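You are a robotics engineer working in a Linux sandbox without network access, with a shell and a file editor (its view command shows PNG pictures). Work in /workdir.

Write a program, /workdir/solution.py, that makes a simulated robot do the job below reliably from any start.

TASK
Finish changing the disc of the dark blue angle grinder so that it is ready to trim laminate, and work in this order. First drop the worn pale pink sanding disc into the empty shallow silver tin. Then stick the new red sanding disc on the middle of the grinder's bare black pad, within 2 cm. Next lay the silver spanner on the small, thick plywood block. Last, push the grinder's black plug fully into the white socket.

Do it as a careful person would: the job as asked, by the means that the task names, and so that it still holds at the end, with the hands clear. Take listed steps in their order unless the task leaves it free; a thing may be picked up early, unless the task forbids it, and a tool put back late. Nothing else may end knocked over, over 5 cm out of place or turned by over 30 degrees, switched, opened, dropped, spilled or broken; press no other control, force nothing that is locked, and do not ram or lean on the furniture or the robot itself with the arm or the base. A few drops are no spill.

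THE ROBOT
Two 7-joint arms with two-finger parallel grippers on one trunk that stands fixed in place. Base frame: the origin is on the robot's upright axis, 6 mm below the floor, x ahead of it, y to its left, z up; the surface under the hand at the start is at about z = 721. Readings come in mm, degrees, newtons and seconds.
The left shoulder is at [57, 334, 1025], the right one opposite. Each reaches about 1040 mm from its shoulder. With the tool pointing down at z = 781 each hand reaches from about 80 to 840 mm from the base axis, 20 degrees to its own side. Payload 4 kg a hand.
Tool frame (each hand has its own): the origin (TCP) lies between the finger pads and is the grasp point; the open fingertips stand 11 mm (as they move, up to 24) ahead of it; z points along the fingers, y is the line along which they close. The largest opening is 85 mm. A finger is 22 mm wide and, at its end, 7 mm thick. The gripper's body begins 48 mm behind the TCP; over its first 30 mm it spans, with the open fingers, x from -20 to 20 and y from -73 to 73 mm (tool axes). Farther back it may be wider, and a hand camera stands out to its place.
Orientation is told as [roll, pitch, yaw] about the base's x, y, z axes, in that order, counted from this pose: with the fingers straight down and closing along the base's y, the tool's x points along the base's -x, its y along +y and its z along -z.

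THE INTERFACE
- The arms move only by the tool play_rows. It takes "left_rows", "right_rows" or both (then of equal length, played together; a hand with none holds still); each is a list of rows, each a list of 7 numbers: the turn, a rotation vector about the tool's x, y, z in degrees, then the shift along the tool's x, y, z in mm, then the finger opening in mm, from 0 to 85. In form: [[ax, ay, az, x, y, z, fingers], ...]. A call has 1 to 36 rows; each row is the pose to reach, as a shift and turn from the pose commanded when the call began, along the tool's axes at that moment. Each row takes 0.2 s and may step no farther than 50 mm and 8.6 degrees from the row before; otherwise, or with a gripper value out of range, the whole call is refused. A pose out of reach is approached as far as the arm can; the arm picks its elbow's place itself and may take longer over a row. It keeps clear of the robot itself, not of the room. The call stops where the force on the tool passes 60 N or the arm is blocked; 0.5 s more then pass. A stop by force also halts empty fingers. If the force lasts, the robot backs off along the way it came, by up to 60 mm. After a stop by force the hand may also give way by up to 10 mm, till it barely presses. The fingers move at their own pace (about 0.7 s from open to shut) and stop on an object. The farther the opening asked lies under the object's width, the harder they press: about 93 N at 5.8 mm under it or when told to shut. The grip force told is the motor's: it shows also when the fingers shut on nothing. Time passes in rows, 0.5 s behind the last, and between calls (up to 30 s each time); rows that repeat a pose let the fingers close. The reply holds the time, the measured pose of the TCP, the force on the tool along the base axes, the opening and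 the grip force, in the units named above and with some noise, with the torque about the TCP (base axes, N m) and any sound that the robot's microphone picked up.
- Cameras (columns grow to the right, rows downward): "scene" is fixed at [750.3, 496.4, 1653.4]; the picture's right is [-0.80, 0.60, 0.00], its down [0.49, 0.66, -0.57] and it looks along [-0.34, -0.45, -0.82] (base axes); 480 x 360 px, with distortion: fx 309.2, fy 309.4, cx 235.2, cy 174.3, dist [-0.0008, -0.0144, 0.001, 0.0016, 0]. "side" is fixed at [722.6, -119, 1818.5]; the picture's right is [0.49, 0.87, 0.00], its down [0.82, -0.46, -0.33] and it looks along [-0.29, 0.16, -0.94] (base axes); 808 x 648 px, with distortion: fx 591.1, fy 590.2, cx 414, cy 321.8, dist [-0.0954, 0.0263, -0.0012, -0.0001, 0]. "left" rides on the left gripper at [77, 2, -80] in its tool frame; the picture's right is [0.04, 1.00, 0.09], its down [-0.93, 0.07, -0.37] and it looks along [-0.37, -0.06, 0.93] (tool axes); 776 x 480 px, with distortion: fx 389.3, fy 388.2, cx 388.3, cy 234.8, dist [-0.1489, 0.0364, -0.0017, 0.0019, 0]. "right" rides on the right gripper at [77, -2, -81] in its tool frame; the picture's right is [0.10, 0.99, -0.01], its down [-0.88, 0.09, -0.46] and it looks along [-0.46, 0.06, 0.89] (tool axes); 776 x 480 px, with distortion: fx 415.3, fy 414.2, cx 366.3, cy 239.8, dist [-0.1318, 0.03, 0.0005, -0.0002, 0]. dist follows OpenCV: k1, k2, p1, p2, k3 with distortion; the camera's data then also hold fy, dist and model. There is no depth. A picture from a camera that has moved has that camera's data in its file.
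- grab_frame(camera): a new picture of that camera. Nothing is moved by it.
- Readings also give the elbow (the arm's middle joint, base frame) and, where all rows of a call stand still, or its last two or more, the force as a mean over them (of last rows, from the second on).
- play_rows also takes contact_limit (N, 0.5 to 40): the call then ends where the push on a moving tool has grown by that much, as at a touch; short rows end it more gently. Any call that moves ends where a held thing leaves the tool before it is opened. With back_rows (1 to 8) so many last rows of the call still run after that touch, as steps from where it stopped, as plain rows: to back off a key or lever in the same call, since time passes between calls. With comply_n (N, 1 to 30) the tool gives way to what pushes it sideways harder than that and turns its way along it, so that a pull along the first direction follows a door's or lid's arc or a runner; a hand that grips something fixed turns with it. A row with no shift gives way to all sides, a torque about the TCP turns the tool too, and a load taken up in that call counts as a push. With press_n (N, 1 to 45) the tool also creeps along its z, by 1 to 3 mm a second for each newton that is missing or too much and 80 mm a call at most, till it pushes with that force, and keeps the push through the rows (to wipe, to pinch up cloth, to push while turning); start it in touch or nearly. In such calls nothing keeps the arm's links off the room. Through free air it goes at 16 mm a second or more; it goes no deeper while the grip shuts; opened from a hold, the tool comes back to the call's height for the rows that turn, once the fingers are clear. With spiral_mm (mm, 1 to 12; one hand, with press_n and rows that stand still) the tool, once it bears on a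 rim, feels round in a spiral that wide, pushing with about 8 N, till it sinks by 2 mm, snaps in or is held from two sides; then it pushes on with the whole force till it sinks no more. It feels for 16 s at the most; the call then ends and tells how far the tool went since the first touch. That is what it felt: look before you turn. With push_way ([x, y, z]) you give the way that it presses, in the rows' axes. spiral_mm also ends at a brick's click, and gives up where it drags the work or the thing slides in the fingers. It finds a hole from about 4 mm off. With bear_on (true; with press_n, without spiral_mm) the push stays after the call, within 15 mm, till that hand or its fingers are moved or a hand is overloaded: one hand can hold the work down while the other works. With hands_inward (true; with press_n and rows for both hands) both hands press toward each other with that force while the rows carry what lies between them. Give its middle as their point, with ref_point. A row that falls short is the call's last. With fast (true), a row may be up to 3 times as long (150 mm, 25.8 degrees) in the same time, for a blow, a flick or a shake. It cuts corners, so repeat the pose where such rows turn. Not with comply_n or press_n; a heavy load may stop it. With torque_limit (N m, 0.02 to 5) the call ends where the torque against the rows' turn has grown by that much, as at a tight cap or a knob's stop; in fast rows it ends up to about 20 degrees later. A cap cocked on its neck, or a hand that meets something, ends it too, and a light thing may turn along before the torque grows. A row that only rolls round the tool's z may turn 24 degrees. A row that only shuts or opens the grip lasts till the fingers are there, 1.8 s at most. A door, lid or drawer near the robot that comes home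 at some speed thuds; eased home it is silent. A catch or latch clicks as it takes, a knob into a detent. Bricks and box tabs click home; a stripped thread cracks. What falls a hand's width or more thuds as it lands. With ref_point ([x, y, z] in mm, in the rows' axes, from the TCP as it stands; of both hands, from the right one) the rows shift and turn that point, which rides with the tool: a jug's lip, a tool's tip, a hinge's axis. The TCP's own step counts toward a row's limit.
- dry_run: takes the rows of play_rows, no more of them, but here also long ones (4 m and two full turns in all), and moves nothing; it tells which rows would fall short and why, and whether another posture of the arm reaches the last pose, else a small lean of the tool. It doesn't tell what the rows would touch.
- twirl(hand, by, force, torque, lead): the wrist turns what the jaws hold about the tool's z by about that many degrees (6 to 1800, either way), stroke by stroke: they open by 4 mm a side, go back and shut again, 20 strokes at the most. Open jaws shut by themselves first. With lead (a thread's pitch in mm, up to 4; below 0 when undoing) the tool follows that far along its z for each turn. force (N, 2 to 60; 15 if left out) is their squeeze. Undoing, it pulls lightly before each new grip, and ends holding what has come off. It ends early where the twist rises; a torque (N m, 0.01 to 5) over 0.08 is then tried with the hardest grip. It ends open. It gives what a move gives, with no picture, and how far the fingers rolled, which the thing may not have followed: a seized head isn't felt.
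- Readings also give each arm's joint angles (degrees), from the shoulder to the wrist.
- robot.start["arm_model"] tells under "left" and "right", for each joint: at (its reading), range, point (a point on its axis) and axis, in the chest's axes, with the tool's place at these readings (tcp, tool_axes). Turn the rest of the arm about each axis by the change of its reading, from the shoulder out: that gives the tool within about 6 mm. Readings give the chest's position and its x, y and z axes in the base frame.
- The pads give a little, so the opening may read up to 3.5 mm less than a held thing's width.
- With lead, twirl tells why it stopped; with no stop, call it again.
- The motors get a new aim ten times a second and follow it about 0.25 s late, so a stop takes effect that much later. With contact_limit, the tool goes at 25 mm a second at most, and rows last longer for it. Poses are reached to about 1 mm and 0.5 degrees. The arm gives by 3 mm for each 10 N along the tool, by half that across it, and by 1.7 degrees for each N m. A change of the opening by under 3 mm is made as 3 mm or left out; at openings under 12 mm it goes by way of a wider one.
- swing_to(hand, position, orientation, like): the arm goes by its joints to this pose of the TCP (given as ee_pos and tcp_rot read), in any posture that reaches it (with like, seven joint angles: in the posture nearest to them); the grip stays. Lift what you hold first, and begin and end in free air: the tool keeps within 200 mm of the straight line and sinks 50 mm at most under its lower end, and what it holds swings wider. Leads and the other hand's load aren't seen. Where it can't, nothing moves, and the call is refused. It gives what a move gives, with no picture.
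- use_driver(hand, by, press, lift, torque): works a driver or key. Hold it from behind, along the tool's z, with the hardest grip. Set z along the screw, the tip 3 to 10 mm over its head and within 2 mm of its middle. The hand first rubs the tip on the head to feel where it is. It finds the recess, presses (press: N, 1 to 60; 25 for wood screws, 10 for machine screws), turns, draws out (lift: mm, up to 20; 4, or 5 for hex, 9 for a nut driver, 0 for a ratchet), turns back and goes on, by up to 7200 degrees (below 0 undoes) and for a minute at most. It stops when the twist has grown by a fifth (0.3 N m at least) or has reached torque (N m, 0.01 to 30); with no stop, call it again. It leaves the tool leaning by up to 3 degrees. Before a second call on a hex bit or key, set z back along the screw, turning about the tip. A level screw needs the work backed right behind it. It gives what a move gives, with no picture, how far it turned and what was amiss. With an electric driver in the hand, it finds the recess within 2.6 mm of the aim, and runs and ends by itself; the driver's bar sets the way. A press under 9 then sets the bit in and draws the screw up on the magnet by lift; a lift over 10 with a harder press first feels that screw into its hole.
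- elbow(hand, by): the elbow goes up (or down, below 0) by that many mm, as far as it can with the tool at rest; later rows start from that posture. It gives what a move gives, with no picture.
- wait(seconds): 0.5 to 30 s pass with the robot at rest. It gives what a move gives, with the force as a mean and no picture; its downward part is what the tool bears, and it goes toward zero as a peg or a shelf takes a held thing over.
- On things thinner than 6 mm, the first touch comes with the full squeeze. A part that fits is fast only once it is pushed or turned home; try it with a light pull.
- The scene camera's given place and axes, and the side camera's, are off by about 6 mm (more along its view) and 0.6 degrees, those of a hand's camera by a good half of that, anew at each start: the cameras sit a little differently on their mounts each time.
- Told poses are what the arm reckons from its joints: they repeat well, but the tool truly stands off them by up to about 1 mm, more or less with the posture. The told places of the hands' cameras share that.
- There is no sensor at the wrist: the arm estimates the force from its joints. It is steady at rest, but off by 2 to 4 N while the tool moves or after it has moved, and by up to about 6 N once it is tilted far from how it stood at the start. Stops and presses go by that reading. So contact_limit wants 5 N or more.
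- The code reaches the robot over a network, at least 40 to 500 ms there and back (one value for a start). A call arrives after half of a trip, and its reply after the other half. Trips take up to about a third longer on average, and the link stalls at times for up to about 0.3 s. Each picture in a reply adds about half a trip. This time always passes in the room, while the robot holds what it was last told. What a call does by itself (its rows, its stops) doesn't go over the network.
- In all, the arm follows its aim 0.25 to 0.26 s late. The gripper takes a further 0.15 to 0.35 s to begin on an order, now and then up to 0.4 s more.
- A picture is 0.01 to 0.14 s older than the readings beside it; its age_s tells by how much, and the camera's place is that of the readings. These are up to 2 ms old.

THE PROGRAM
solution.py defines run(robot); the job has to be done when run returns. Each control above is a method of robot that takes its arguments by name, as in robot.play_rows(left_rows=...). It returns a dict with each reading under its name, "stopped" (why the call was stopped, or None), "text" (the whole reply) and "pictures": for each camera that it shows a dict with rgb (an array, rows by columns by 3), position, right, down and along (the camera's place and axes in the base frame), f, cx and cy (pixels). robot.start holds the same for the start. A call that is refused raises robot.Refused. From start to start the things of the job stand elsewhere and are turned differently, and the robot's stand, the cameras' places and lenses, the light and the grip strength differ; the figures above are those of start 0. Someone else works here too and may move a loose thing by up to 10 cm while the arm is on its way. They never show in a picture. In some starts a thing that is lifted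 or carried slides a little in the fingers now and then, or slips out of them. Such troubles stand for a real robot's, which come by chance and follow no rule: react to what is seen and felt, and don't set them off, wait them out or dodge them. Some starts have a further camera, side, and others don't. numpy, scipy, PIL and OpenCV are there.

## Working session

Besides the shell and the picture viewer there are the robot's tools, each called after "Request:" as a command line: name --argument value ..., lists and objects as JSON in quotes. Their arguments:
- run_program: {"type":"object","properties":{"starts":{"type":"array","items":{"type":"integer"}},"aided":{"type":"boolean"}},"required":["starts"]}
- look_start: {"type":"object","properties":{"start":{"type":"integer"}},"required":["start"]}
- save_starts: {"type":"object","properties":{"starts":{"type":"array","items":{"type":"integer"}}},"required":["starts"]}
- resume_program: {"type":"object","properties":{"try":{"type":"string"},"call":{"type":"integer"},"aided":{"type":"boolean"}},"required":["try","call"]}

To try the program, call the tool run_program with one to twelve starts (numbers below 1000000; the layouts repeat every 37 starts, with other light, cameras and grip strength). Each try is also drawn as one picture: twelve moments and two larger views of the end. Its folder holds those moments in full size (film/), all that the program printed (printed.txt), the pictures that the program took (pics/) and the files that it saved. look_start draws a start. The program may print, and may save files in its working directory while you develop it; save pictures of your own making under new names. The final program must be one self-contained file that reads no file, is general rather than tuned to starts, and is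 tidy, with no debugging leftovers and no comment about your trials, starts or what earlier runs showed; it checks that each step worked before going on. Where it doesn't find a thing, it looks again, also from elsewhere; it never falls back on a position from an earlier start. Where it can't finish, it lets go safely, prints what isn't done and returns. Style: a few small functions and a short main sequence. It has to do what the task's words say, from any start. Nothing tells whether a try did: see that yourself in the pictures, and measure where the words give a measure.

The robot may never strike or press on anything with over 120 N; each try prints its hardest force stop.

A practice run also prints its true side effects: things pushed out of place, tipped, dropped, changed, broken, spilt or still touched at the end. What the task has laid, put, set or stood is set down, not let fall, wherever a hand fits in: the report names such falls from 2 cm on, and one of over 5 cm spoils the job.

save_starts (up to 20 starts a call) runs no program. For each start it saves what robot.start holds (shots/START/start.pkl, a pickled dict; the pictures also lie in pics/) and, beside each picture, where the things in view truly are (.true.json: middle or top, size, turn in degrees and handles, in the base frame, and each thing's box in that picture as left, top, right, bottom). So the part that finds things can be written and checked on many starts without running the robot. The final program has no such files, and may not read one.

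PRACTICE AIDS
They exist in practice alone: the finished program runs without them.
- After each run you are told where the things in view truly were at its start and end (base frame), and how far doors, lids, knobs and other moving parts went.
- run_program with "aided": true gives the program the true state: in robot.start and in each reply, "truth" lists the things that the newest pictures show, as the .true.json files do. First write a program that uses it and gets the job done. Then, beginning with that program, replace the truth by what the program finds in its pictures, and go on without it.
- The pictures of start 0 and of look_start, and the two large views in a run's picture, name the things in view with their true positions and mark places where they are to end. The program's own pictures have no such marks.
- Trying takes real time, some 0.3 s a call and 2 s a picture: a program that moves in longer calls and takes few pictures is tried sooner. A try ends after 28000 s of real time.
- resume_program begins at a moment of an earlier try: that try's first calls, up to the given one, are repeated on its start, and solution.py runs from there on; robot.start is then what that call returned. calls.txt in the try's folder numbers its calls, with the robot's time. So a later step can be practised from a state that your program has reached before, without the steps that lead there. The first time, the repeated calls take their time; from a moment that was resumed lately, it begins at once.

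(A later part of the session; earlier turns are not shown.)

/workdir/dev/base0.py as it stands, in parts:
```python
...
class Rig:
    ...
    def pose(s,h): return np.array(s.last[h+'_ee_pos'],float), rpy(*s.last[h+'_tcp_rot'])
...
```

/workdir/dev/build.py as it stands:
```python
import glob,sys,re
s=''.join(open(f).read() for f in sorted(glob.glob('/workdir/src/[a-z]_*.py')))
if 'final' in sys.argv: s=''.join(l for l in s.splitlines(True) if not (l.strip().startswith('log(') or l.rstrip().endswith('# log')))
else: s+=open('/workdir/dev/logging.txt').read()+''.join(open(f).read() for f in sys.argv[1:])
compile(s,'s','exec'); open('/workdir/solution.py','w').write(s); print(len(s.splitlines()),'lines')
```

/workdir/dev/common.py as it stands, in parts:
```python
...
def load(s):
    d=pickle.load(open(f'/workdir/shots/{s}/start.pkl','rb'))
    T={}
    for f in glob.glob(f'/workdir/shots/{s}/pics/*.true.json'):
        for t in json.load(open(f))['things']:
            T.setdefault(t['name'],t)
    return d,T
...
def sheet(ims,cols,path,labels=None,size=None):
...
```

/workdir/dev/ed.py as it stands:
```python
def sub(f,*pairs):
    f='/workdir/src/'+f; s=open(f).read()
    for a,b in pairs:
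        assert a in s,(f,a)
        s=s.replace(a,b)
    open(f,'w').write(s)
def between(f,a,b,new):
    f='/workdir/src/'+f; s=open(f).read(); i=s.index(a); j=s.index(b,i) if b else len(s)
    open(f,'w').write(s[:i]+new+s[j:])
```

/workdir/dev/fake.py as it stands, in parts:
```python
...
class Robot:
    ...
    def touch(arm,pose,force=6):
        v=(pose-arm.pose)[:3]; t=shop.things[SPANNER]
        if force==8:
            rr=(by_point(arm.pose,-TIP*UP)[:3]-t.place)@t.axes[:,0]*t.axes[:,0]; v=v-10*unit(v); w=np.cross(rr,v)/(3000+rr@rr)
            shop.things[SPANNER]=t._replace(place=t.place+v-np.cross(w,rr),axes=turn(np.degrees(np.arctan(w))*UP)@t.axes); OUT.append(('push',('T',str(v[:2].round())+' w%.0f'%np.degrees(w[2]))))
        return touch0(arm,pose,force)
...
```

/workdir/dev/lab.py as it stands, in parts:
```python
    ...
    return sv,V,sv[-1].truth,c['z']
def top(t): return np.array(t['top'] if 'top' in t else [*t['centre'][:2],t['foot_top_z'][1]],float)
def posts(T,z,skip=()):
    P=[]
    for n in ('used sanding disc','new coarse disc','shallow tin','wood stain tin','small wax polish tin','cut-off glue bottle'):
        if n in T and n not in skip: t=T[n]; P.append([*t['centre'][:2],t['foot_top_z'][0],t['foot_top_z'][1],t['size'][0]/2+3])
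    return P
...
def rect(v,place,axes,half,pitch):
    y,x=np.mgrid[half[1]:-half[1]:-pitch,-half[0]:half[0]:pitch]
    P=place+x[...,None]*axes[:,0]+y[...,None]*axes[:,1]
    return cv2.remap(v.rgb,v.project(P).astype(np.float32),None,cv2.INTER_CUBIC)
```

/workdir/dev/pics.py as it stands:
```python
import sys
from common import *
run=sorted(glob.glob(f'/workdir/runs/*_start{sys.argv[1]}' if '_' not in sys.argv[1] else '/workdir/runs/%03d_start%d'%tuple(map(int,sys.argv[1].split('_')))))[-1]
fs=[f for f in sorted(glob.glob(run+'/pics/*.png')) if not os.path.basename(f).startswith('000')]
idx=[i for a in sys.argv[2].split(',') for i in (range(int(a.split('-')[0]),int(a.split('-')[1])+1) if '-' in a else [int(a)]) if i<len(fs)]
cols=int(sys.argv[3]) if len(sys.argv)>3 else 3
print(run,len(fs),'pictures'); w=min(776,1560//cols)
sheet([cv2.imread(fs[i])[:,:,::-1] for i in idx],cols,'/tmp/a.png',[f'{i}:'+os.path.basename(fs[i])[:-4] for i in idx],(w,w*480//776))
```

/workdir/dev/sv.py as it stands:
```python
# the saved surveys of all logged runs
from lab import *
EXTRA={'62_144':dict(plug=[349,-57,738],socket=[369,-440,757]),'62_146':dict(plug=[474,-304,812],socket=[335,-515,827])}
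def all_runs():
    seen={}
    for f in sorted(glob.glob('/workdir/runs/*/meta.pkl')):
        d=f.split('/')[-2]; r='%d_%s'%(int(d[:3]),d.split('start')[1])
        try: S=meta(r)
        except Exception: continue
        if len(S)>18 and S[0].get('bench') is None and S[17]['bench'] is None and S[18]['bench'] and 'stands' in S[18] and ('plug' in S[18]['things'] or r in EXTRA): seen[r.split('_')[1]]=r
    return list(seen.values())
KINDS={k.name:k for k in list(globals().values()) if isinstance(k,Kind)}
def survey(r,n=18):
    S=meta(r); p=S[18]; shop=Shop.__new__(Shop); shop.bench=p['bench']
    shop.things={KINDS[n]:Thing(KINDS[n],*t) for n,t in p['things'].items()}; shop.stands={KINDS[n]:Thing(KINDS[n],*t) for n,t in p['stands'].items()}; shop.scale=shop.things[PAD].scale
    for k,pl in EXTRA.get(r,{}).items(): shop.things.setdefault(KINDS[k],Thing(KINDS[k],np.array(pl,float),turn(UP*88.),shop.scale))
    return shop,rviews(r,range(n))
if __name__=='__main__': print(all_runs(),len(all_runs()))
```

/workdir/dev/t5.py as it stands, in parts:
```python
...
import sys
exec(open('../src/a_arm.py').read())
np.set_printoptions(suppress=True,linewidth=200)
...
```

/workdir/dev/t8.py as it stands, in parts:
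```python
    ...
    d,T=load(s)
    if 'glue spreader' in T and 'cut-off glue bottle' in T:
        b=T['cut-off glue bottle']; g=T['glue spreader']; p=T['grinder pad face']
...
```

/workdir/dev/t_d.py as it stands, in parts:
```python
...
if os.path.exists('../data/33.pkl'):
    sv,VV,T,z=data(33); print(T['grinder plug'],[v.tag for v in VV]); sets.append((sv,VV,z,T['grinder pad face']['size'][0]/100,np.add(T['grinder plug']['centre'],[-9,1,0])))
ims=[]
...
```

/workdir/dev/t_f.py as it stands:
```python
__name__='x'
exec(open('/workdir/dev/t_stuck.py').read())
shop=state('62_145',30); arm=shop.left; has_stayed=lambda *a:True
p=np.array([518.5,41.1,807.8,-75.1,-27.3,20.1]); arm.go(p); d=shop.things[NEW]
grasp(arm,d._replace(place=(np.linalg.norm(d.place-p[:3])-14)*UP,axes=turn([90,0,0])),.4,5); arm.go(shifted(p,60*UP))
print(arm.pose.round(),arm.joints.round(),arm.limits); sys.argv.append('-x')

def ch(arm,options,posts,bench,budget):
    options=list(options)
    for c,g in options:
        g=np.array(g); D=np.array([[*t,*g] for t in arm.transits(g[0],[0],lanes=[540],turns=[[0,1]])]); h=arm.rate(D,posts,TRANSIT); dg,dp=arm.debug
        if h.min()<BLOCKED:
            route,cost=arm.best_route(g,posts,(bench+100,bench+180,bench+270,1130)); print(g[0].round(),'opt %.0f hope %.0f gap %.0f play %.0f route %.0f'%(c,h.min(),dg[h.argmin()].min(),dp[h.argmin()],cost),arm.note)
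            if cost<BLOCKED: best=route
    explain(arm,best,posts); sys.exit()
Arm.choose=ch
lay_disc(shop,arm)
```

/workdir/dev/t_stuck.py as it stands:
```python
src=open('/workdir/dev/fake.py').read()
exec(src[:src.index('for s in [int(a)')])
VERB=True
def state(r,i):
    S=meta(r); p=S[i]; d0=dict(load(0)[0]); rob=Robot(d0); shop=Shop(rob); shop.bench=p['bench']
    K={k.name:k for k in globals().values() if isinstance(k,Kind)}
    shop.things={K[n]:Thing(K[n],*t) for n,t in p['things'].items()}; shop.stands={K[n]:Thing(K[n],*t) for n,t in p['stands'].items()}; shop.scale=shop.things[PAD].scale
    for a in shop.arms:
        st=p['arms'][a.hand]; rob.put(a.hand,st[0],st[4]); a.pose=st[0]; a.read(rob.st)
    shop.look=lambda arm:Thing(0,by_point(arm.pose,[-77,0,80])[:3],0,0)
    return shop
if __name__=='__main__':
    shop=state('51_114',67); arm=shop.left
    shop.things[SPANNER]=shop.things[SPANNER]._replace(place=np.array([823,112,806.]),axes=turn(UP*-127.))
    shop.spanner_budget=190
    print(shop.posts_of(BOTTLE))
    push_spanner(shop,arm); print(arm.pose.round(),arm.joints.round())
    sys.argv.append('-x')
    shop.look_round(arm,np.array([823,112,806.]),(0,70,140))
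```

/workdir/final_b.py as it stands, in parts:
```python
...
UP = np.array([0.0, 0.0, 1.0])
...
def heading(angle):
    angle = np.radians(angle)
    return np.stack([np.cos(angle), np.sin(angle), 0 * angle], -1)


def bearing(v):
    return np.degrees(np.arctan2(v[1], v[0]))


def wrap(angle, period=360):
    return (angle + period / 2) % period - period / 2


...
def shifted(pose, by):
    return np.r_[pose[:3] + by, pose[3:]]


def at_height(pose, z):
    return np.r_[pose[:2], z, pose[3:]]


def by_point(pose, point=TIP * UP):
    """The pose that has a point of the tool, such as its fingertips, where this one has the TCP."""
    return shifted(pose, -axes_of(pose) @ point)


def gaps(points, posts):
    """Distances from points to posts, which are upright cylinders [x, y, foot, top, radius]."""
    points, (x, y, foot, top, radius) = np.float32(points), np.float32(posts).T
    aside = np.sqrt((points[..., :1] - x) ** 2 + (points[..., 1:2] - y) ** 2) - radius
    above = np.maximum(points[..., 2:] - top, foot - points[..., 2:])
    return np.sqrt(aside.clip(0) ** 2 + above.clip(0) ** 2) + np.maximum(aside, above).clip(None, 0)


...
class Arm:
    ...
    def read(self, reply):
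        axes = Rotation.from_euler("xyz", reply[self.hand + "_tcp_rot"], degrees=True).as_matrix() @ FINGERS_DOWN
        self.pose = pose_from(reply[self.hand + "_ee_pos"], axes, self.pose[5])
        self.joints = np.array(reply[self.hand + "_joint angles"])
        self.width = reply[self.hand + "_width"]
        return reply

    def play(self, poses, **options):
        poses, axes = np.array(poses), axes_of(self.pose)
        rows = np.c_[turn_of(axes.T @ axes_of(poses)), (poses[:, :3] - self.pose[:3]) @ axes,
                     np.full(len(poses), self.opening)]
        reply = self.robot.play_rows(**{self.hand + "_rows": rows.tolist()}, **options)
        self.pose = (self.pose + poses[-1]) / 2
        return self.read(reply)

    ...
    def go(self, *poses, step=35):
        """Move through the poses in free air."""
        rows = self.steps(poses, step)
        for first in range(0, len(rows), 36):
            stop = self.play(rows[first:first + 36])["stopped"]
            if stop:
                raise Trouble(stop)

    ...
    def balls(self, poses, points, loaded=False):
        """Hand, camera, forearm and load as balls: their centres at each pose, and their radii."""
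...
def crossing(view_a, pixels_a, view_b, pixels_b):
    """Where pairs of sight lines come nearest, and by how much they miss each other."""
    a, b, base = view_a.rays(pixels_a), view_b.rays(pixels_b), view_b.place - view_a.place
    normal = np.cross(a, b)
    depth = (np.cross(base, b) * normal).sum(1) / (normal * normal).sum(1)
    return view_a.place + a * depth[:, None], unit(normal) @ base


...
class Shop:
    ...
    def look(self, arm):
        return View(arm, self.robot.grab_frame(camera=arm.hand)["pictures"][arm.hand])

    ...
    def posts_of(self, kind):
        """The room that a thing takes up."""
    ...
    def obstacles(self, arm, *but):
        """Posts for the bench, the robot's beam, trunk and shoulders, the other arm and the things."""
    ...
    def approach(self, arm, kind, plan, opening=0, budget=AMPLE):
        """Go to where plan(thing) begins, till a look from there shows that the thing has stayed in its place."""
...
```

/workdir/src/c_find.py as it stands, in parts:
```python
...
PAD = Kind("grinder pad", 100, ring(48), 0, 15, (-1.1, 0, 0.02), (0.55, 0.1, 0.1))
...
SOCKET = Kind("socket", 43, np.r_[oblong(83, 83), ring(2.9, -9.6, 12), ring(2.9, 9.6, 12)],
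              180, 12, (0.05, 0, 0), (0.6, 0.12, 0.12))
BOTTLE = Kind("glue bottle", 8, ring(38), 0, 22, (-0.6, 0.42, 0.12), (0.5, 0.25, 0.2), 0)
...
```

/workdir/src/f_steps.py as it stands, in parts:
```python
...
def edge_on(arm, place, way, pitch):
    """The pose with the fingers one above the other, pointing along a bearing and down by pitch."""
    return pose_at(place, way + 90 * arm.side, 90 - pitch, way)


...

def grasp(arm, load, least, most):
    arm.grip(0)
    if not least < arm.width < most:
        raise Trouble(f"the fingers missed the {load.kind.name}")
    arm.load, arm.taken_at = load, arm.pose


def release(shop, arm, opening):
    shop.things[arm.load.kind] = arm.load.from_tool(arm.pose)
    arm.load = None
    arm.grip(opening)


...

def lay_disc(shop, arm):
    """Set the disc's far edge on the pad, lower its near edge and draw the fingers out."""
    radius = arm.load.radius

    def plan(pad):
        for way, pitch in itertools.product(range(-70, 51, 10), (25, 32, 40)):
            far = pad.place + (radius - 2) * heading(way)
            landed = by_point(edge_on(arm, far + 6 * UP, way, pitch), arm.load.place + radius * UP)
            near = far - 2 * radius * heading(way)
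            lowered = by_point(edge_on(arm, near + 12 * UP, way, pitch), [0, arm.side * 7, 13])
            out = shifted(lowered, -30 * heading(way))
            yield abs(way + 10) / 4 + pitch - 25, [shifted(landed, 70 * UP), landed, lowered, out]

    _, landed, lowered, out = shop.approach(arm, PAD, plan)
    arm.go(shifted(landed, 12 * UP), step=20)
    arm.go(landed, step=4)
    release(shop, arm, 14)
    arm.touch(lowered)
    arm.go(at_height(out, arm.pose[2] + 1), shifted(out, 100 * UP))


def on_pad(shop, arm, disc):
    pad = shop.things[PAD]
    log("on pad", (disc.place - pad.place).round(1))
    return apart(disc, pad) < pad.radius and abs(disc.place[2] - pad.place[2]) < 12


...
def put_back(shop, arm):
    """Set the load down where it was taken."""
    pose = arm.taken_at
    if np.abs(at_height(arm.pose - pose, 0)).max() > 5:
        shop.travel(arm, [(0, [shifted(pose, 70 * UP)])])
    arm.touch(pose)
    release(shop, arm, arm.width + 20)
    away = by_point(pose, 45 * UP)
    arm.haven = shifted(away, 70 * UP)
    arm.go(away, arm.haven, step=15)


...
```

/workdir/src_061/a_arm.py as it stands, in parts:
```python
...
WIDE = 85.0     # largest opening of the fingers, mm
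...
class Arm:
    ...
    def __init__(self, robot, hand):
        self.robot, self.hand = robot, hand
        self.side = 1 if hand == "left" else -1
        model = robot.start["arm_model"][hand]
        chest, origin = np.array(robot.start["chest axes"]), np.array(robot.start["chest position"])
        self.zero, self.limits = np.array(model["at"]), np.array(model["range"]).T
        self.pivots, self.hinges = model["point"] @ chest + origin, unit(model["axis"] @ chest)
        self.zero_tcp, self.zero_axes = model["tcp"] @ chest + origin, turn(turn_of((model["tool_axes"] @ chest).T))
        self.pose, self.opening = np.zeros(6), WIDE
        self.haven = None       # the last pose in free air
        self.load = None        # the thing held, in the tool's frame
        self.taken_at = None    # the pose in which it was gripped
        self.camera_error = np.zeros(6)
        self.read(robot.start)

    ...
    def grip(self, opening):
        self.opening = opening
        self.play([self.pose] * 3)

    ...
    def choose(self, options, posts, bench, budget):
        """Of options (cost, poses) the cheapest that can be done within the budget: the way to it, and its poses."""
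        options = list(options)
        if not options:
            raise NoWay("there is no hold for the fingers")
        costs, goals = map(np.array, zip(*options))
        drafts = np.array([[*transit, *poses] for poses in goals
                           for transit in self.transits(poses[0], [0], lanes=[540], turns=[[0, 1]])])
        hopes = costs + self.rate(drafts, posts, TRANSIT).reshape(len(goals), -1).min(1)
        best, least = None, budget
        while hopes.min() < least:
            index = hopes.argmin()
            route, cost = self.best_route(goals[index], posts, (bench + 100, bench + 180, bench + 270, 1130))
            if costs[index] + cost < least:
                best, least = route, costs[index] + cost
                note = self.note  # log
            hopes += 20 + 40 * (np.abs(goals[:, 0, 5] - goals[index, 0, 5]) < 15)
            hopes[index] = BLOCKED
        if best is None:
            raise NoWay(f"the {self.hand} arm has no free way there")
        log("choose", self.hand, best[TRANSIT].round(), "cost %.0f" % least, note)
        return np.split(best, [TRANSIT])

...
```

```bash
cd /workdir/dev; awk '$4=="grab_frame"{n++; if($1>=116 && $1<=190) printf "%d:p%d ",$1,n-1}' ../runs/061_start139/calls.txt; awk '{print $1,$2,$4}' ../runs/061_start139/calls.txt | sed -n 165,205p | tr '\n' ';' | sed 's/play_rows/r/g; s/grab_frame/PIC/g';  python3 pics.py 61_139 38-57 4
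```

```text
116:p35 118:p36 120:p37 123:p38 133:p39 135:p40 137:p41 139:p42 141:p43 143:p44 149:p45 151:p46 154:p47 158:p48 166:p49 168:p50 170:p51 172:p52 174:p53 177:p54 181:p55 187:p56 189:p57 165 427.5 r;166 427.8 PIC;167 431.8 r;168 432.1 PIC;169 436.1 r;170 436.3 PIC;171 439.9 r;172 440.1 PIC;173 444.1 r;174 444.3 PIC;175 453.0 r;176 454.2 r;177 454.4 PIC;178 457.5 r;179 465.8 r;180 468.9 r;181 469.2 PIC;182 477.3 r;183 480.6 r;184 482.7 r;185 485.4 r;186 488.5 r;187 488.8 PIC;188 491.8 r;189 492.1 PIC;190 496.3 r;191 496.6 PIC;192 502.9 r;193 503.2 PIC;194 509.4 r;195 509.7 PIC;196 517.8 r;197 521.1 r;198 522.0 r;199 523.8 r;200 525.1 r;201 527.1 r;202 530.3 r;203 530.5 PIC;204 534.6 r;205 534.8 PIC;/workdir/runs/061_start139 76 pictures
```

View /tmp/a.png

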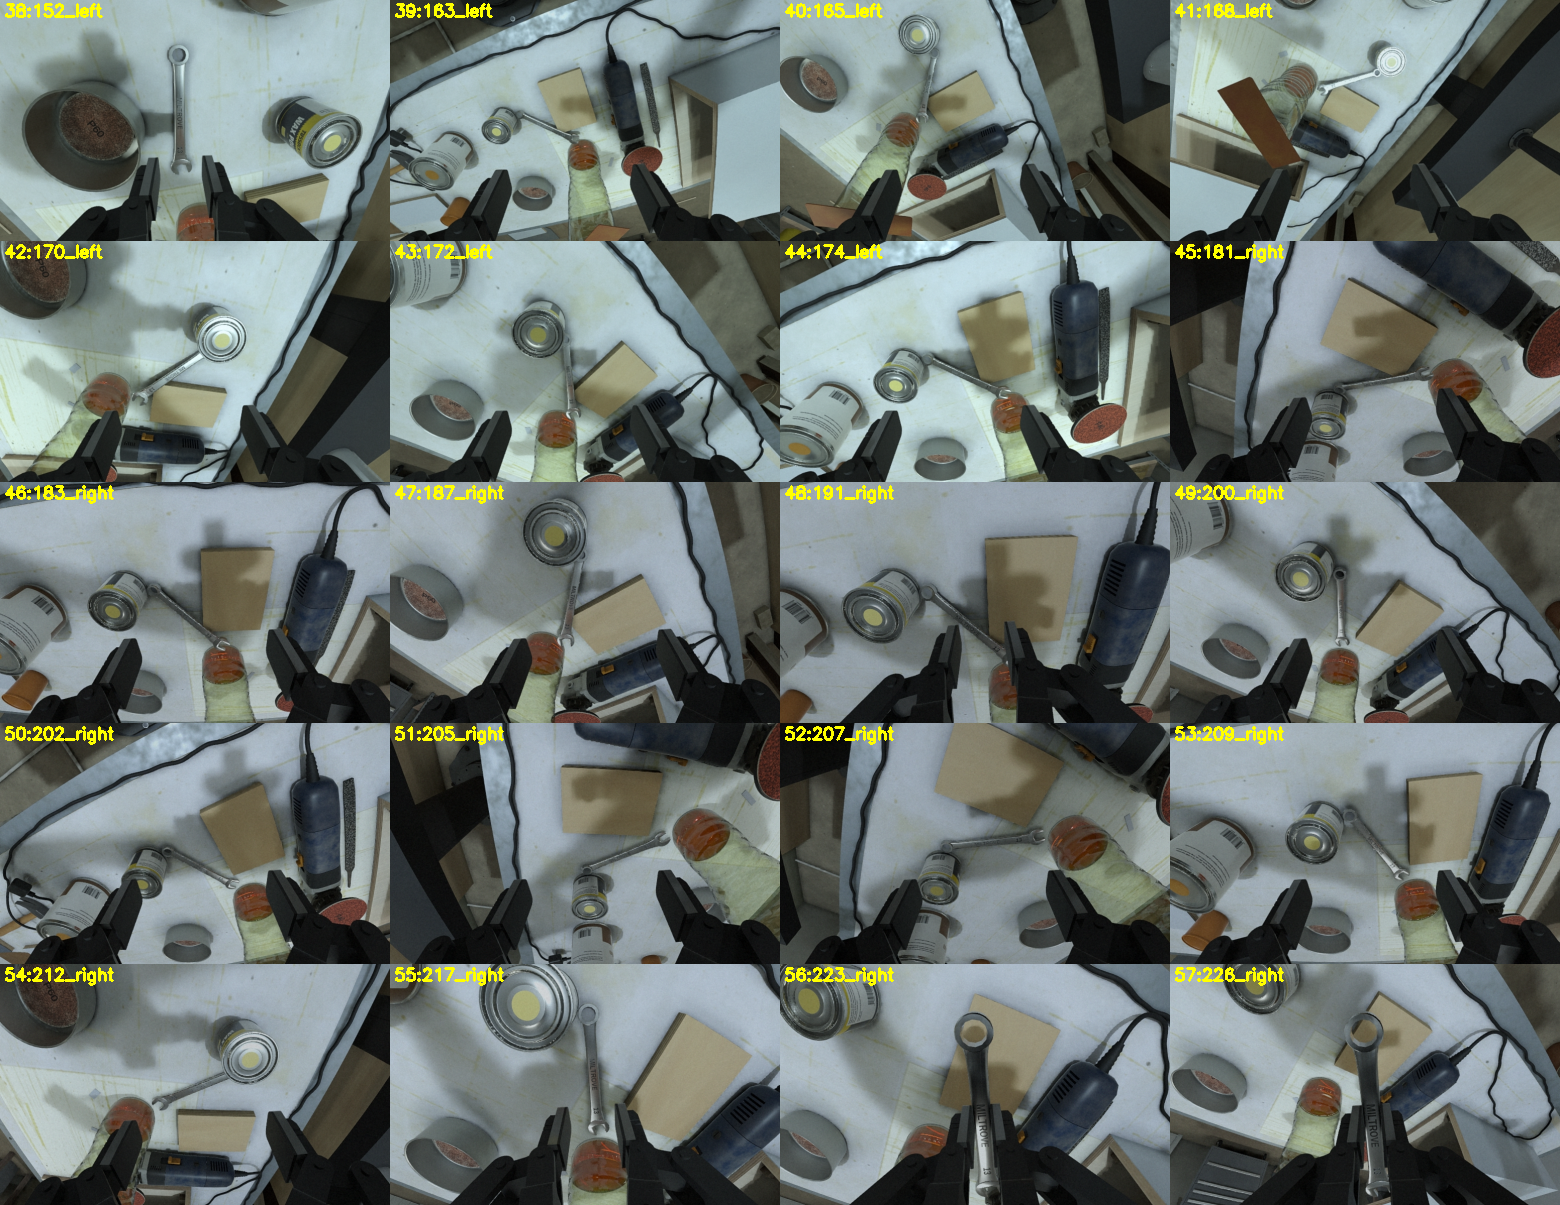

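```bash
cd /workdir/dev; cat > /tmp/e7.py <<'EOF'
from ed import *
sub('f_steps.py',('itertools.product(range(-70, 51, 10), (25, 32, 40))','itertools.product(range(-70, 51, 10), (25, 32, 40, 50))'),
('''def grasp(arm, load, least, most):
    arm.grip(0)
''','''def grasp(arm, load, least, most):
    arm.taken_from = arm.opening
    arm.grip(0)
'''),('release(shop, arm, arm.width + 20)','release(shop, arm, arm.taken_from)'))
sub('a_arm.py',('''        self.taken_at = None    # the pose in which it was gripped
''','''        self.taken_at = None    # the pose in which it was gripped
        self.taken_from = WIDE  # the opening from which the fingers shut on it
'''))
EOF
PYTHONPATH=. python3 /tmp/e7.py; python3 t_f.py | cut -c1-120 | grep opt; cat ff.sh; export OMP_NUM_THREADS=1 OPENBLAS_NUM_THREADS=1; (python3 fake.py $(seq 0 17) > /tmp/f1 2>&1 &  python3 fake.py $(seq 18 36) > /tmp/f2 2>&1; wait); cat /tmp/f1 /tmp/f2 | sed -E 's/rows [0-9]+ calls [0-9]+ [0-9]+s //; s/ arm has no free way there//g' | cut -c1-210
```

```text
[731. 266. 959. -26. -31.  50.] opt 32 hope 167 gap -2 play 47 route 178 gap -2 (8) play 22
[719. 270. 947. -25. -43.  60.] opt 20 hope 197 gap -2 play 32 route 208 gap -2 (17) play 22
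export OMP_NUM_THREADS=1 OPENBLAS_NUM_THREADS=1
(python3 fake.py $(seq 0 17) > /tmp/f1 2>&1 &  python3 fake.py $(seq 18 36) > /tmp/f2 2>&1; wait); cat /tmp/f1 /tmp/f2 | cut -c1-200
0 look max 47 | take_di 89 g3 (6) p19
1 look max 50 | take_di 70 g3 (5) p11|take_di 97 g3 (6) p32
2 look max 102 | take_di 95 g3 (5) p7|take_di 106 g3 (6) p20|bring !spanner|reach_o 113 g3 (13) p19|push ![-69. -41.] w-0
3 look max 145 | take_di 103 g3 (6) p18|bring !spanner|reach_o 134 g10 (5) p11|push ![-45.   5.] w-0|bring !spanner|push ![-80.   8.] w-42|take_sp 112 g3 (6) p24|lay_spa 71 g4 (6) p22
4 look max 61 | take_di 103 g3 (5) p8|take_di 122 g3 (6) p28|lay_dis 81 g6 (11) p12|push_pl 76 g29 (20) p16
5 look max 130 | take_di 92 g3 (6) p13|bring !spanner|reach_o 118 g10 (6) p33|push ![-79.  13.] w-0|bring !spanner|reach_o 72 g20 (0) p32|push ![-79.  13.] w-0|take_sp 67 g8 (13) p43|take_pl 78 g18 (5) p22|push
6 look max 72 | take_di 78 g3 (5) p14|take_di 87 g3 (6) p29|push_pl 81 g30 (20) p19
7 look max 44 | take_di 105 g3 (5) p8|take_di 87 g3 (6) p24
8 look max 82 | take_di 86 g3 (6) p12|lay_dis 89 g3 (11) p21|press_d 68 g14 (13) p29
9 look max 47 | take_di 87 g3 (5) p9|take_di 97 g3 (6) p31|lay_spa 66 g11 (6) p32|take_pl 86 g7 (5) p34
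10 look max 68 | take_di 90 g3 (6) p23|lay_dis 83 g6 (12) p12
11 look max 95 | take_di 103 g3 (6) p26|lay_dis 176 g-1 (13) p6
12 look max 49 | take_di 77 g3 (5) p11|take_di 116 g3 (6) p26|take_sp 66 g3 (14) p19|lay_spa 78 g9 (5) p37
13 look max 90 | take_di 67 g3 (6) p19|lay_spa 126 g3 (5) p28
14 look max 68 | take_di 68 g3 (6) p23
15 look max 49 | take_di 106 g3 (5) p1|take_di 121 g3 (6) p24
16 look max 61 | take_di 73 g4 (5) p10|take_di 90 g3 (6) p13
17 look max 129 | take_di 94 g3 (6) p31|push_pl 91 g31 (21) p34
18 look max 87 | take_di 86 g3 (6) p26|lay_dis 94 g4 (11) p21
19 look max 99 | take_di 68 g3 (5) p15|take_di 79 g3 (6) p16
20 look max 113 | take_di 133 g3 (6) p16
21 look max 61 | take_di 92 g3 (6) p24
22 look max 153 | 
23 look max 71 | take_di 80 g3 (6) p26|take_pl 126 g8 (24) p12
24 look max 76 | take_di 90 g3 (5) p16|take_di 67 g3 (6) p17|bring !spanner|reach_o 68 g9 (14) p21|push ![-69. -40.] w-0|push_pl 96 g32 (21) p20
25 look max 111 | take_di 74 g3 (5) p8|take_di 92 g3 (6) p26|lay_dis 68 g7 (7) p23|press_d 69 g11 (8) p25
26 look max 44 | take_di 82 g3 (5) p19|take_di 74 g3 (6) p19|lay_dis 71 g7 (7) p10
27 look max 46 | take_di 77 g3 (5) p18|take_di 95 g3 (6) p30
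28 look max 56 | take_di 107 g3 (6) p19
29 look max 79 | take_di 78 g3 (5) p6|take_di 104 g3 (6) p25|bring !spanner|reach_o 182 g-1 (13) p5|push ![-71. -38.] w-0|push_pl 80 g32 (20) p32
30 look max 140 | take_di 79 g3 (5) p14|take_di 70 g3 (6) p23|bring !spanner|take_sp 66 g10 (14) p35
31 look max 48 | take_di 95 g3 (5) p18|take_di 97 g3 (6) p31
32 look max 42 | take_di 68 g3 (5) p15|take_di 107 g3 (6) p30
33 look max 116 | take_di 126 g3 (6) p16|take_pl 123 g8 (2) p13
34 look max 69 | take_di 101 g3 (5) p7|take_di 100 g3 (6) p28|lay_dis 204 g-1 (8) p28|take_pl 93 g6 (0) p20
35 look max 46 | take_di 104 g3 (5) p6|take_di 102 g3 (6) p15|bring !spanner|push ![-79.  15.] w-42|lay_spa 70 g2 (6) p23
36 look max 52 | take_di 100 g3 (5) p18|take_di 95 g3 (6) p26
```

```bash
cd /workdir/dev; cat > t_g.py <<'EOF'
from lab import *
names=set()
for s in range(37):
    d,T=load(s); names|=set(T)
print(names)
for s in (0,4,8,11,18,34):
    d,T=load(s); sc=T['grinder pad face']['size'][0]/100; b=T['cut-off glue bottle']; z=b['foot_top_z'][0]
    print(s,sc,'pad',T['grinder pad face'].get('top'),'bottle',b['centre'],b['size'],b['foot_top_z'][1]-z,'spr',T['glue spreader']['size'],np.subtract(T['glue spreader']['foot_top_z'],z),T['glue spreader']['yaw'],[(n,T[n]['centre'],T[n]['size'],T[n]['yaw']) for n in T if 'carc' in n or 'cabinet' in n])
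EOF
python3 t_g.py; cat > t_h.py <<'EOF'
exec(open('t_f.py').read().split('def ch(')[0])
posts=shop.obstacles(arm); pad=shop.things[PAD]; radius=arm.load.radius
for pitch in (25,32,40,45,50,55):
    row=[]
    for way in range(-70,11,10):
        far = pad.place + (radius - 2) * heading(way)
        landed = by_point(edge_on(arm, far + 6 * UP, way, pitch), arm.load.place + radius * UP)
        near = far - 2 * radius * heading(way)
        lowered = by_point(edge_on(arm, near + 12 * UP, way, pitch), [0, arm.side * 7, 13])
        out = shifted(lowered, -30 * heading(way))
        P=np.array([shifted(landed,70*UP),shifted(landed,35*UP),landed,lowered,out]); c,r=arm.balls(P,np.zeros((5,7,3))+3000); g=gaps(c,posts)-r[:,None]; g[:,[0,1,8,9],7]=99; g[:,20:]=99
        i=np.unravel_index(g.argmin(),g.shape); row.append('%3d(%d,%2d,%2d)'%(g.min(),*i))
    print(pitch,*row)
EOF
python3 t_h.py | tail -6; python3 pics.py 62_145 0,7,8 3
```

```text
{'wood stain tin', 'grinder switch', 'small wax polish tin', 'shallow tin', 'grinder plug', 'laminate chip', 'grinder cord', 'grinder pad face', 'grinder pad', 'plywood block', 'flat file', 'cut-off glue bottle', 'socket', 'angle grinder', 'amber screw tub', 'new coarse disc', 'glue spreader', 'claw hammer', 'used sanding disc', 'spanner'}
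0 0.99 pad [615.0, 422.0, 817.0] bottle [553.0, 275.0, 853.0] [81.0, 79.0, 264.0] 265.0 spr [133.0, 50.0, 1.0] [265. 266.] 149.0 []
4 0.97 pad [715.0, 324.0, 796.0] bottle [713.0, 211.0, 825.0] [78.0, 76.0, 247.0] 247.0 spr [121.0, 46.0, 1.0] [247. 248.] 145.0 []
8 1.07 pad [731.0, 442.0, 870.0] bottle [731.0, 323.0, 916.0] [85.0, 83.0, 299.0] 299.0 spr [126.0, 48.0, 2.0] [299. 301.] 169.0 []
11 0.98 pad [681.0, 441.0, 807.0] bottle [610.0, 340.0, 842.0] [77.0, 75.0, 260.0] 260.0 spr [125.0, 47.0, 1.0] [260. 261.] 152.0 []
18 1.07 pad [766.0, 369.0, 871.0] bottle [765.0, 250.0, 916.0] [97.0, 95.0, 296.0] 295.0 spr [134.0, 51.0, 1.0] [295. 297.] 157.0 []
34 1.01 pad [740.0, 256.0, 814.0] bottle [638.0, 140.0, 856.0] [79.0, 77.0, 279.0] 279.0 spr [132.0, 50.0, 1.0] [279. 280.] 110.0 []
25 -71(4, 4, 8) -50(4, 4, 8) -48(4, 5, 8) -29(3, 6, 8) -10(3, 6, 8)  -8(0,19,17) -33(0,19,17) -36(0,19,17) -55(0,19,16)
32 -65(4, 4, 8) -49(4, 4, 8) -36(4, 5, 8) -17(3, 6, 8)  -9(3, 6, 8) -15(0,19,17) -38(0,19,17) -45(0,19,17) -52(3,19,16)
40 -54(4, 4, 8) -48(4, 4, 8) -24(4, 5, 8) -12(4, 5, 8)  -2(1,19,17) -23(1,19,17) -41(1,19,17) -41(1,19,17) -55(3,19,16)
45 -47(4, 4, 8) -47(4, 4, 8) -23(4, 4, 8)  -7(4, 5, 8)  -9(1,19,17) -28(1,19,17) -45(1,19,17) -47(1,19,17) -54(3,19,16)
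50 -40(3, 4, 8) -40(4, 4, 8) -22(4, 4, 8)  -1(4, 5, 8) -15(1,19,17) -31(1,19,17) -37(1,19,17) -37(1,19,17) -52(3,19,16)
55 -33(3, 4, 8) -33(4, 4, 8) -21(4, 4, 8)  -5(2,19,17) -20(2,19,17) -33(2,19,17) -38(2,19,17) -40(3,15,17) -52(4,19,16)
/workdir/runs/062_start145 58 pictures
```

View /tmp/a.png

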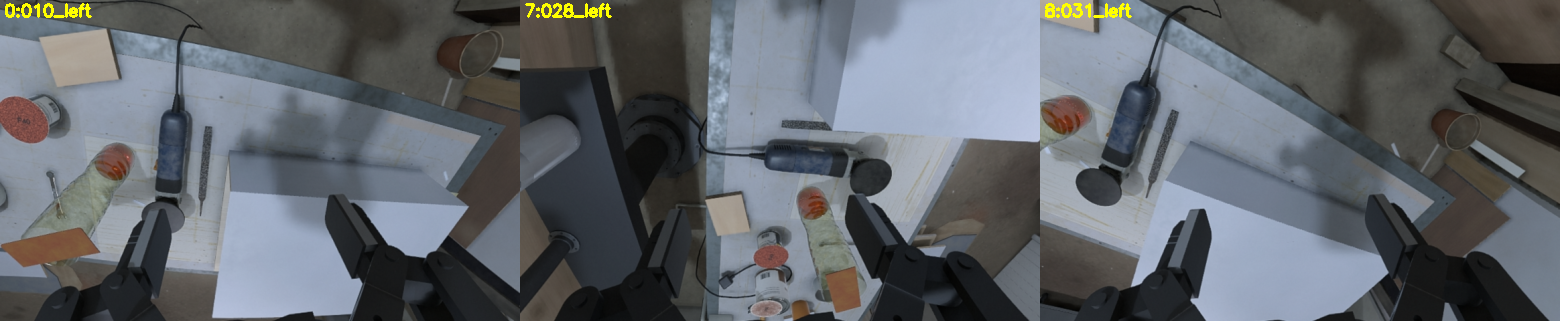

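```bash
cd /workdir/dev; cat > t_i.py <<'EOF'
from sv import *
shop,V=survey('62_145'); k=776/520
P,m=crossing(V[0],np.array([[228.,190]])*k,V[7],np.array([[314.,130]])*k); P2,m2=crossing(V[8],np.array([[126.,180]])*k,V[7],np.array([[314.,130]])*k)
pad=shop.things[PAD]; print(P-[*pad.place[:2],shop.bench],m,P2-[*pad.place[:2],shop.bench],m2); H=P[0,2]-shop.bench
ims=[];lab_=[]
for r in ('62_145','51_122','51_115','51_119','34_92','54_123','51_111','38_100'):
    shop,V=survey(r); pad=shop.things[PAD]; sc=shop.scale; c=np.r_[pad.place[:2]+[-30,150],shop.bench+H*sc]
    W=[V[i] for i in (0,7,8)]; im=np.uint8(np.mean([rect(v,c,np.eye(3),(280,280),1.5) for v in W],0)).copy()
    f=lambda p:(int((p[0]-c[0]+280)/1.5),int((c[1]+280-p[1])/1.5))
    for q in shop.posts_of(PAD)+shop.posts_of(BOTTLE): cv2.circle(im,f(q),int(q[4]/1.5),(255,0,0),1)
    ims.append(im); lab_.append('%s %.2f %d'%(r,sc,wrap(bearing(shop.things[SOCKET].axes[:,0])-90,180)))
sheet(ims,4,'/tmp/a.png',lab_)
EOF
python3 t_i.py
```

```text
[[-130.05  133.84  151.04]] [-2.81] [[-132.87  138.55  158.11]] [-4.11]
```

View /tmp/a.png

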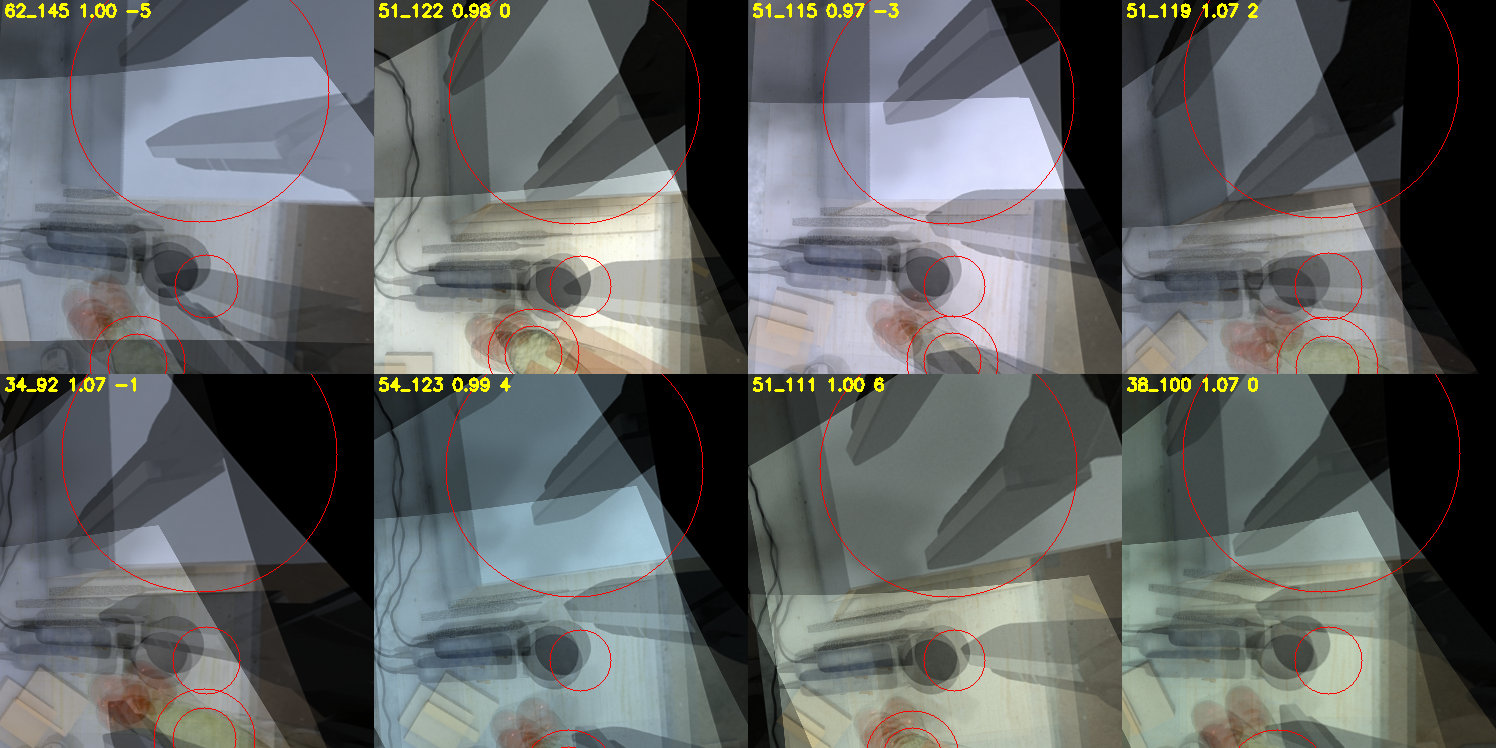

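```bash
cd /workdir/dev; cat > /tmp/e8.py <<'EOF'
from ed import *
between('f_steps.py','def lay_disc(shop, arm):','def on_pad(','''def lay_disc(shop, arm):
    """Come down straight or aslant, set the disc's far edge on the pad, lower its near edge and draw the fingers out."""
    radius = arm.load.radius

    def plan(pad):
        for way, pitch, aside in itertools.product(range(-70, 51, 10), (25, 32, 40, 50), (0, 60)):
            far = pad.place + (radius - 2) * heading(way)
            landed = by_point(edge_on(arm, far + 6 * UP, way, pitch), arm.load.place + radius * UP)
            near = far - 2 * radius * heading(way)
            lowered = by_point(edge_on(arm, near + 12 * UP, way, pitch), [0, arm.side * 7, 13])
            out, rise = shifted(lowered, -30 * heading(way)), 70 * UP + aside * heading(way + 90 * arm.side)
            yield (abs(way + 10) / 4 + pitch - 25 + aside / 6,
                   [shifted(landed, rise), landed, lowered, out, shifted(out, rise + 30 * UP)])

    above, landed, lowered, out, away = shop.approach(arm, PAD, plan)
    arm.go(landed + (above - landed) / 6, step=20)
    arm.go(landed, step=4)
    release(shop, arm, 14)
    arm.touch(lowered)
    arm.go(at_height(out, arm.pose[2] + 1), away)


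''')
EOF
PYTHONPATH=. python3 /tmp/e8.py; python3 t_f.py | cut -c1-150 | tail -n +2; python3 fake.py 4 8 10 11 18 25 26 34 | grep -oE "^[0-9]+|lay_dis[^|]*" | tr '\n' ' '
```

```text
 [ 175.  126.  175.  145.  175.  117.  175.]]
[731. 266. 959. -26. -31.  50.] opt 32 hope 167 gap -2 play 47 route 178 gap -2 (8) play 22
[719. 270. 947. -25. -43.  60.] opt 20 hope 197 gap -2 play 32 route 208 gap -2 (17) play 22
[749. 322. 947. -25. -43.  60.] opt 30 hope 149 gap -2 play 32 route 159 gap -2 (8) play 31
[725. 326. 927. -22. -61.  70.] opt 12 hope 42 gap 7 play 19 route 70 gap 7 (7) play 19
[731. 325. 937. -20. -55.  70.] opt 20 hope 79 gap 6 play 22 route 89 gap 6 (7) play 21
      leg 0 [518.  41. 986. -75. -27.  20.] gap,ball,post (20, 14, 17) [ 638.  141.  957. 1002.   72.] miss 0 [-44.  75. -76. 123.  50. -11. 123.] min
      leg 1 [500.  41. 986.   0.   0.  20.] gap,ball,post (22, 6, 17) [ 638.  141.  957. 1002.   72.] miss 0 [  5.  43. -57.  72.  36.  82. 101.] minq
      leg 2 [500. 325. 986.   0.   0.  70.] gap,ball,post (25, 26, 17) [ 638.  141.  957. 1002.   72.] miss 0 [-32.  29. -51.  91.  24.  71.  87.] min
      leg 3 [731. 325. 986. -20. -55.  70.] gap,ball,post (38, 24, 8) [732. 548. 716. 876. 196.] miss 0 [-39.  39. -42. 105.  34.  -9.  91.] minq2 29
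      leg 4 [731. 325. 937. -20. -55.  70.] gap,ball,post (25, 25, 8) [732. 548. 716. 876. 196.] miss 0 [-35.  43. -35. 107.  32. -17.  94.] minq2 40
      leg 5 [710. 268. 867. -20. -55.  70.] gap,ball,post (7, 19, 17) [ 638.  141.  957. 1002.   72.] miss 0 [-20.  47. -23. 115.  19. -33. 101.] minq
      leg 6 [688. 276. 836. -20. -55.  70.] gap,ball,post (6, 0, 7) [742. 257. 716. 811.  48.] miss 0 [-21.  51. -21. 118.  20. -40. 103.] minq2 48
      leg 7 [660. 286. 836. -20. -55.  70.] gap,ball,post (6, 0, 7) [742. 257. 716. 811.  48.] miss 0 [-23.  50. -21. 124.  21. -44. 104.] minq2 50
      leg 8 [681. 343. 936. -20. -55.  70.] gap,ball,post (18, 6, 8) [732. 548. 716. 876. 196.] miss 0 [-39.  39. -34. 116.  37. -22.  90.] minq2 39
4 lay_dis 99 g5 (11) p13 8 lay_dis 69 g7 (7) p11 10 lay_dis 85 g6 (12) p11 11 lay_dis 120 g7 (7) p5 18 lay_dis 94 g4 (11) p21 25 lay_dis 68 g7 (7) p23 26 lay_dis 73 g6 (7) p10 34 
```

```bash
cd /workdir && ls && wc -l src/*.py && python3 dev/build.py && wc -l solution.py
```

```text
data
dev
final_a.py
final_b.py
pics
runs
shots
solution.py
src
src_034
src_038
src_051
src_053
src_061
start0
  280 src/a_arm.py
  101 src/b_view.py
  179 src/c_find.py
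  101 src/d_plug.py
  176 src/e_shop.py
  460 src/f_steps.py
 1297 total
1331 lines
1331 solution.py
```

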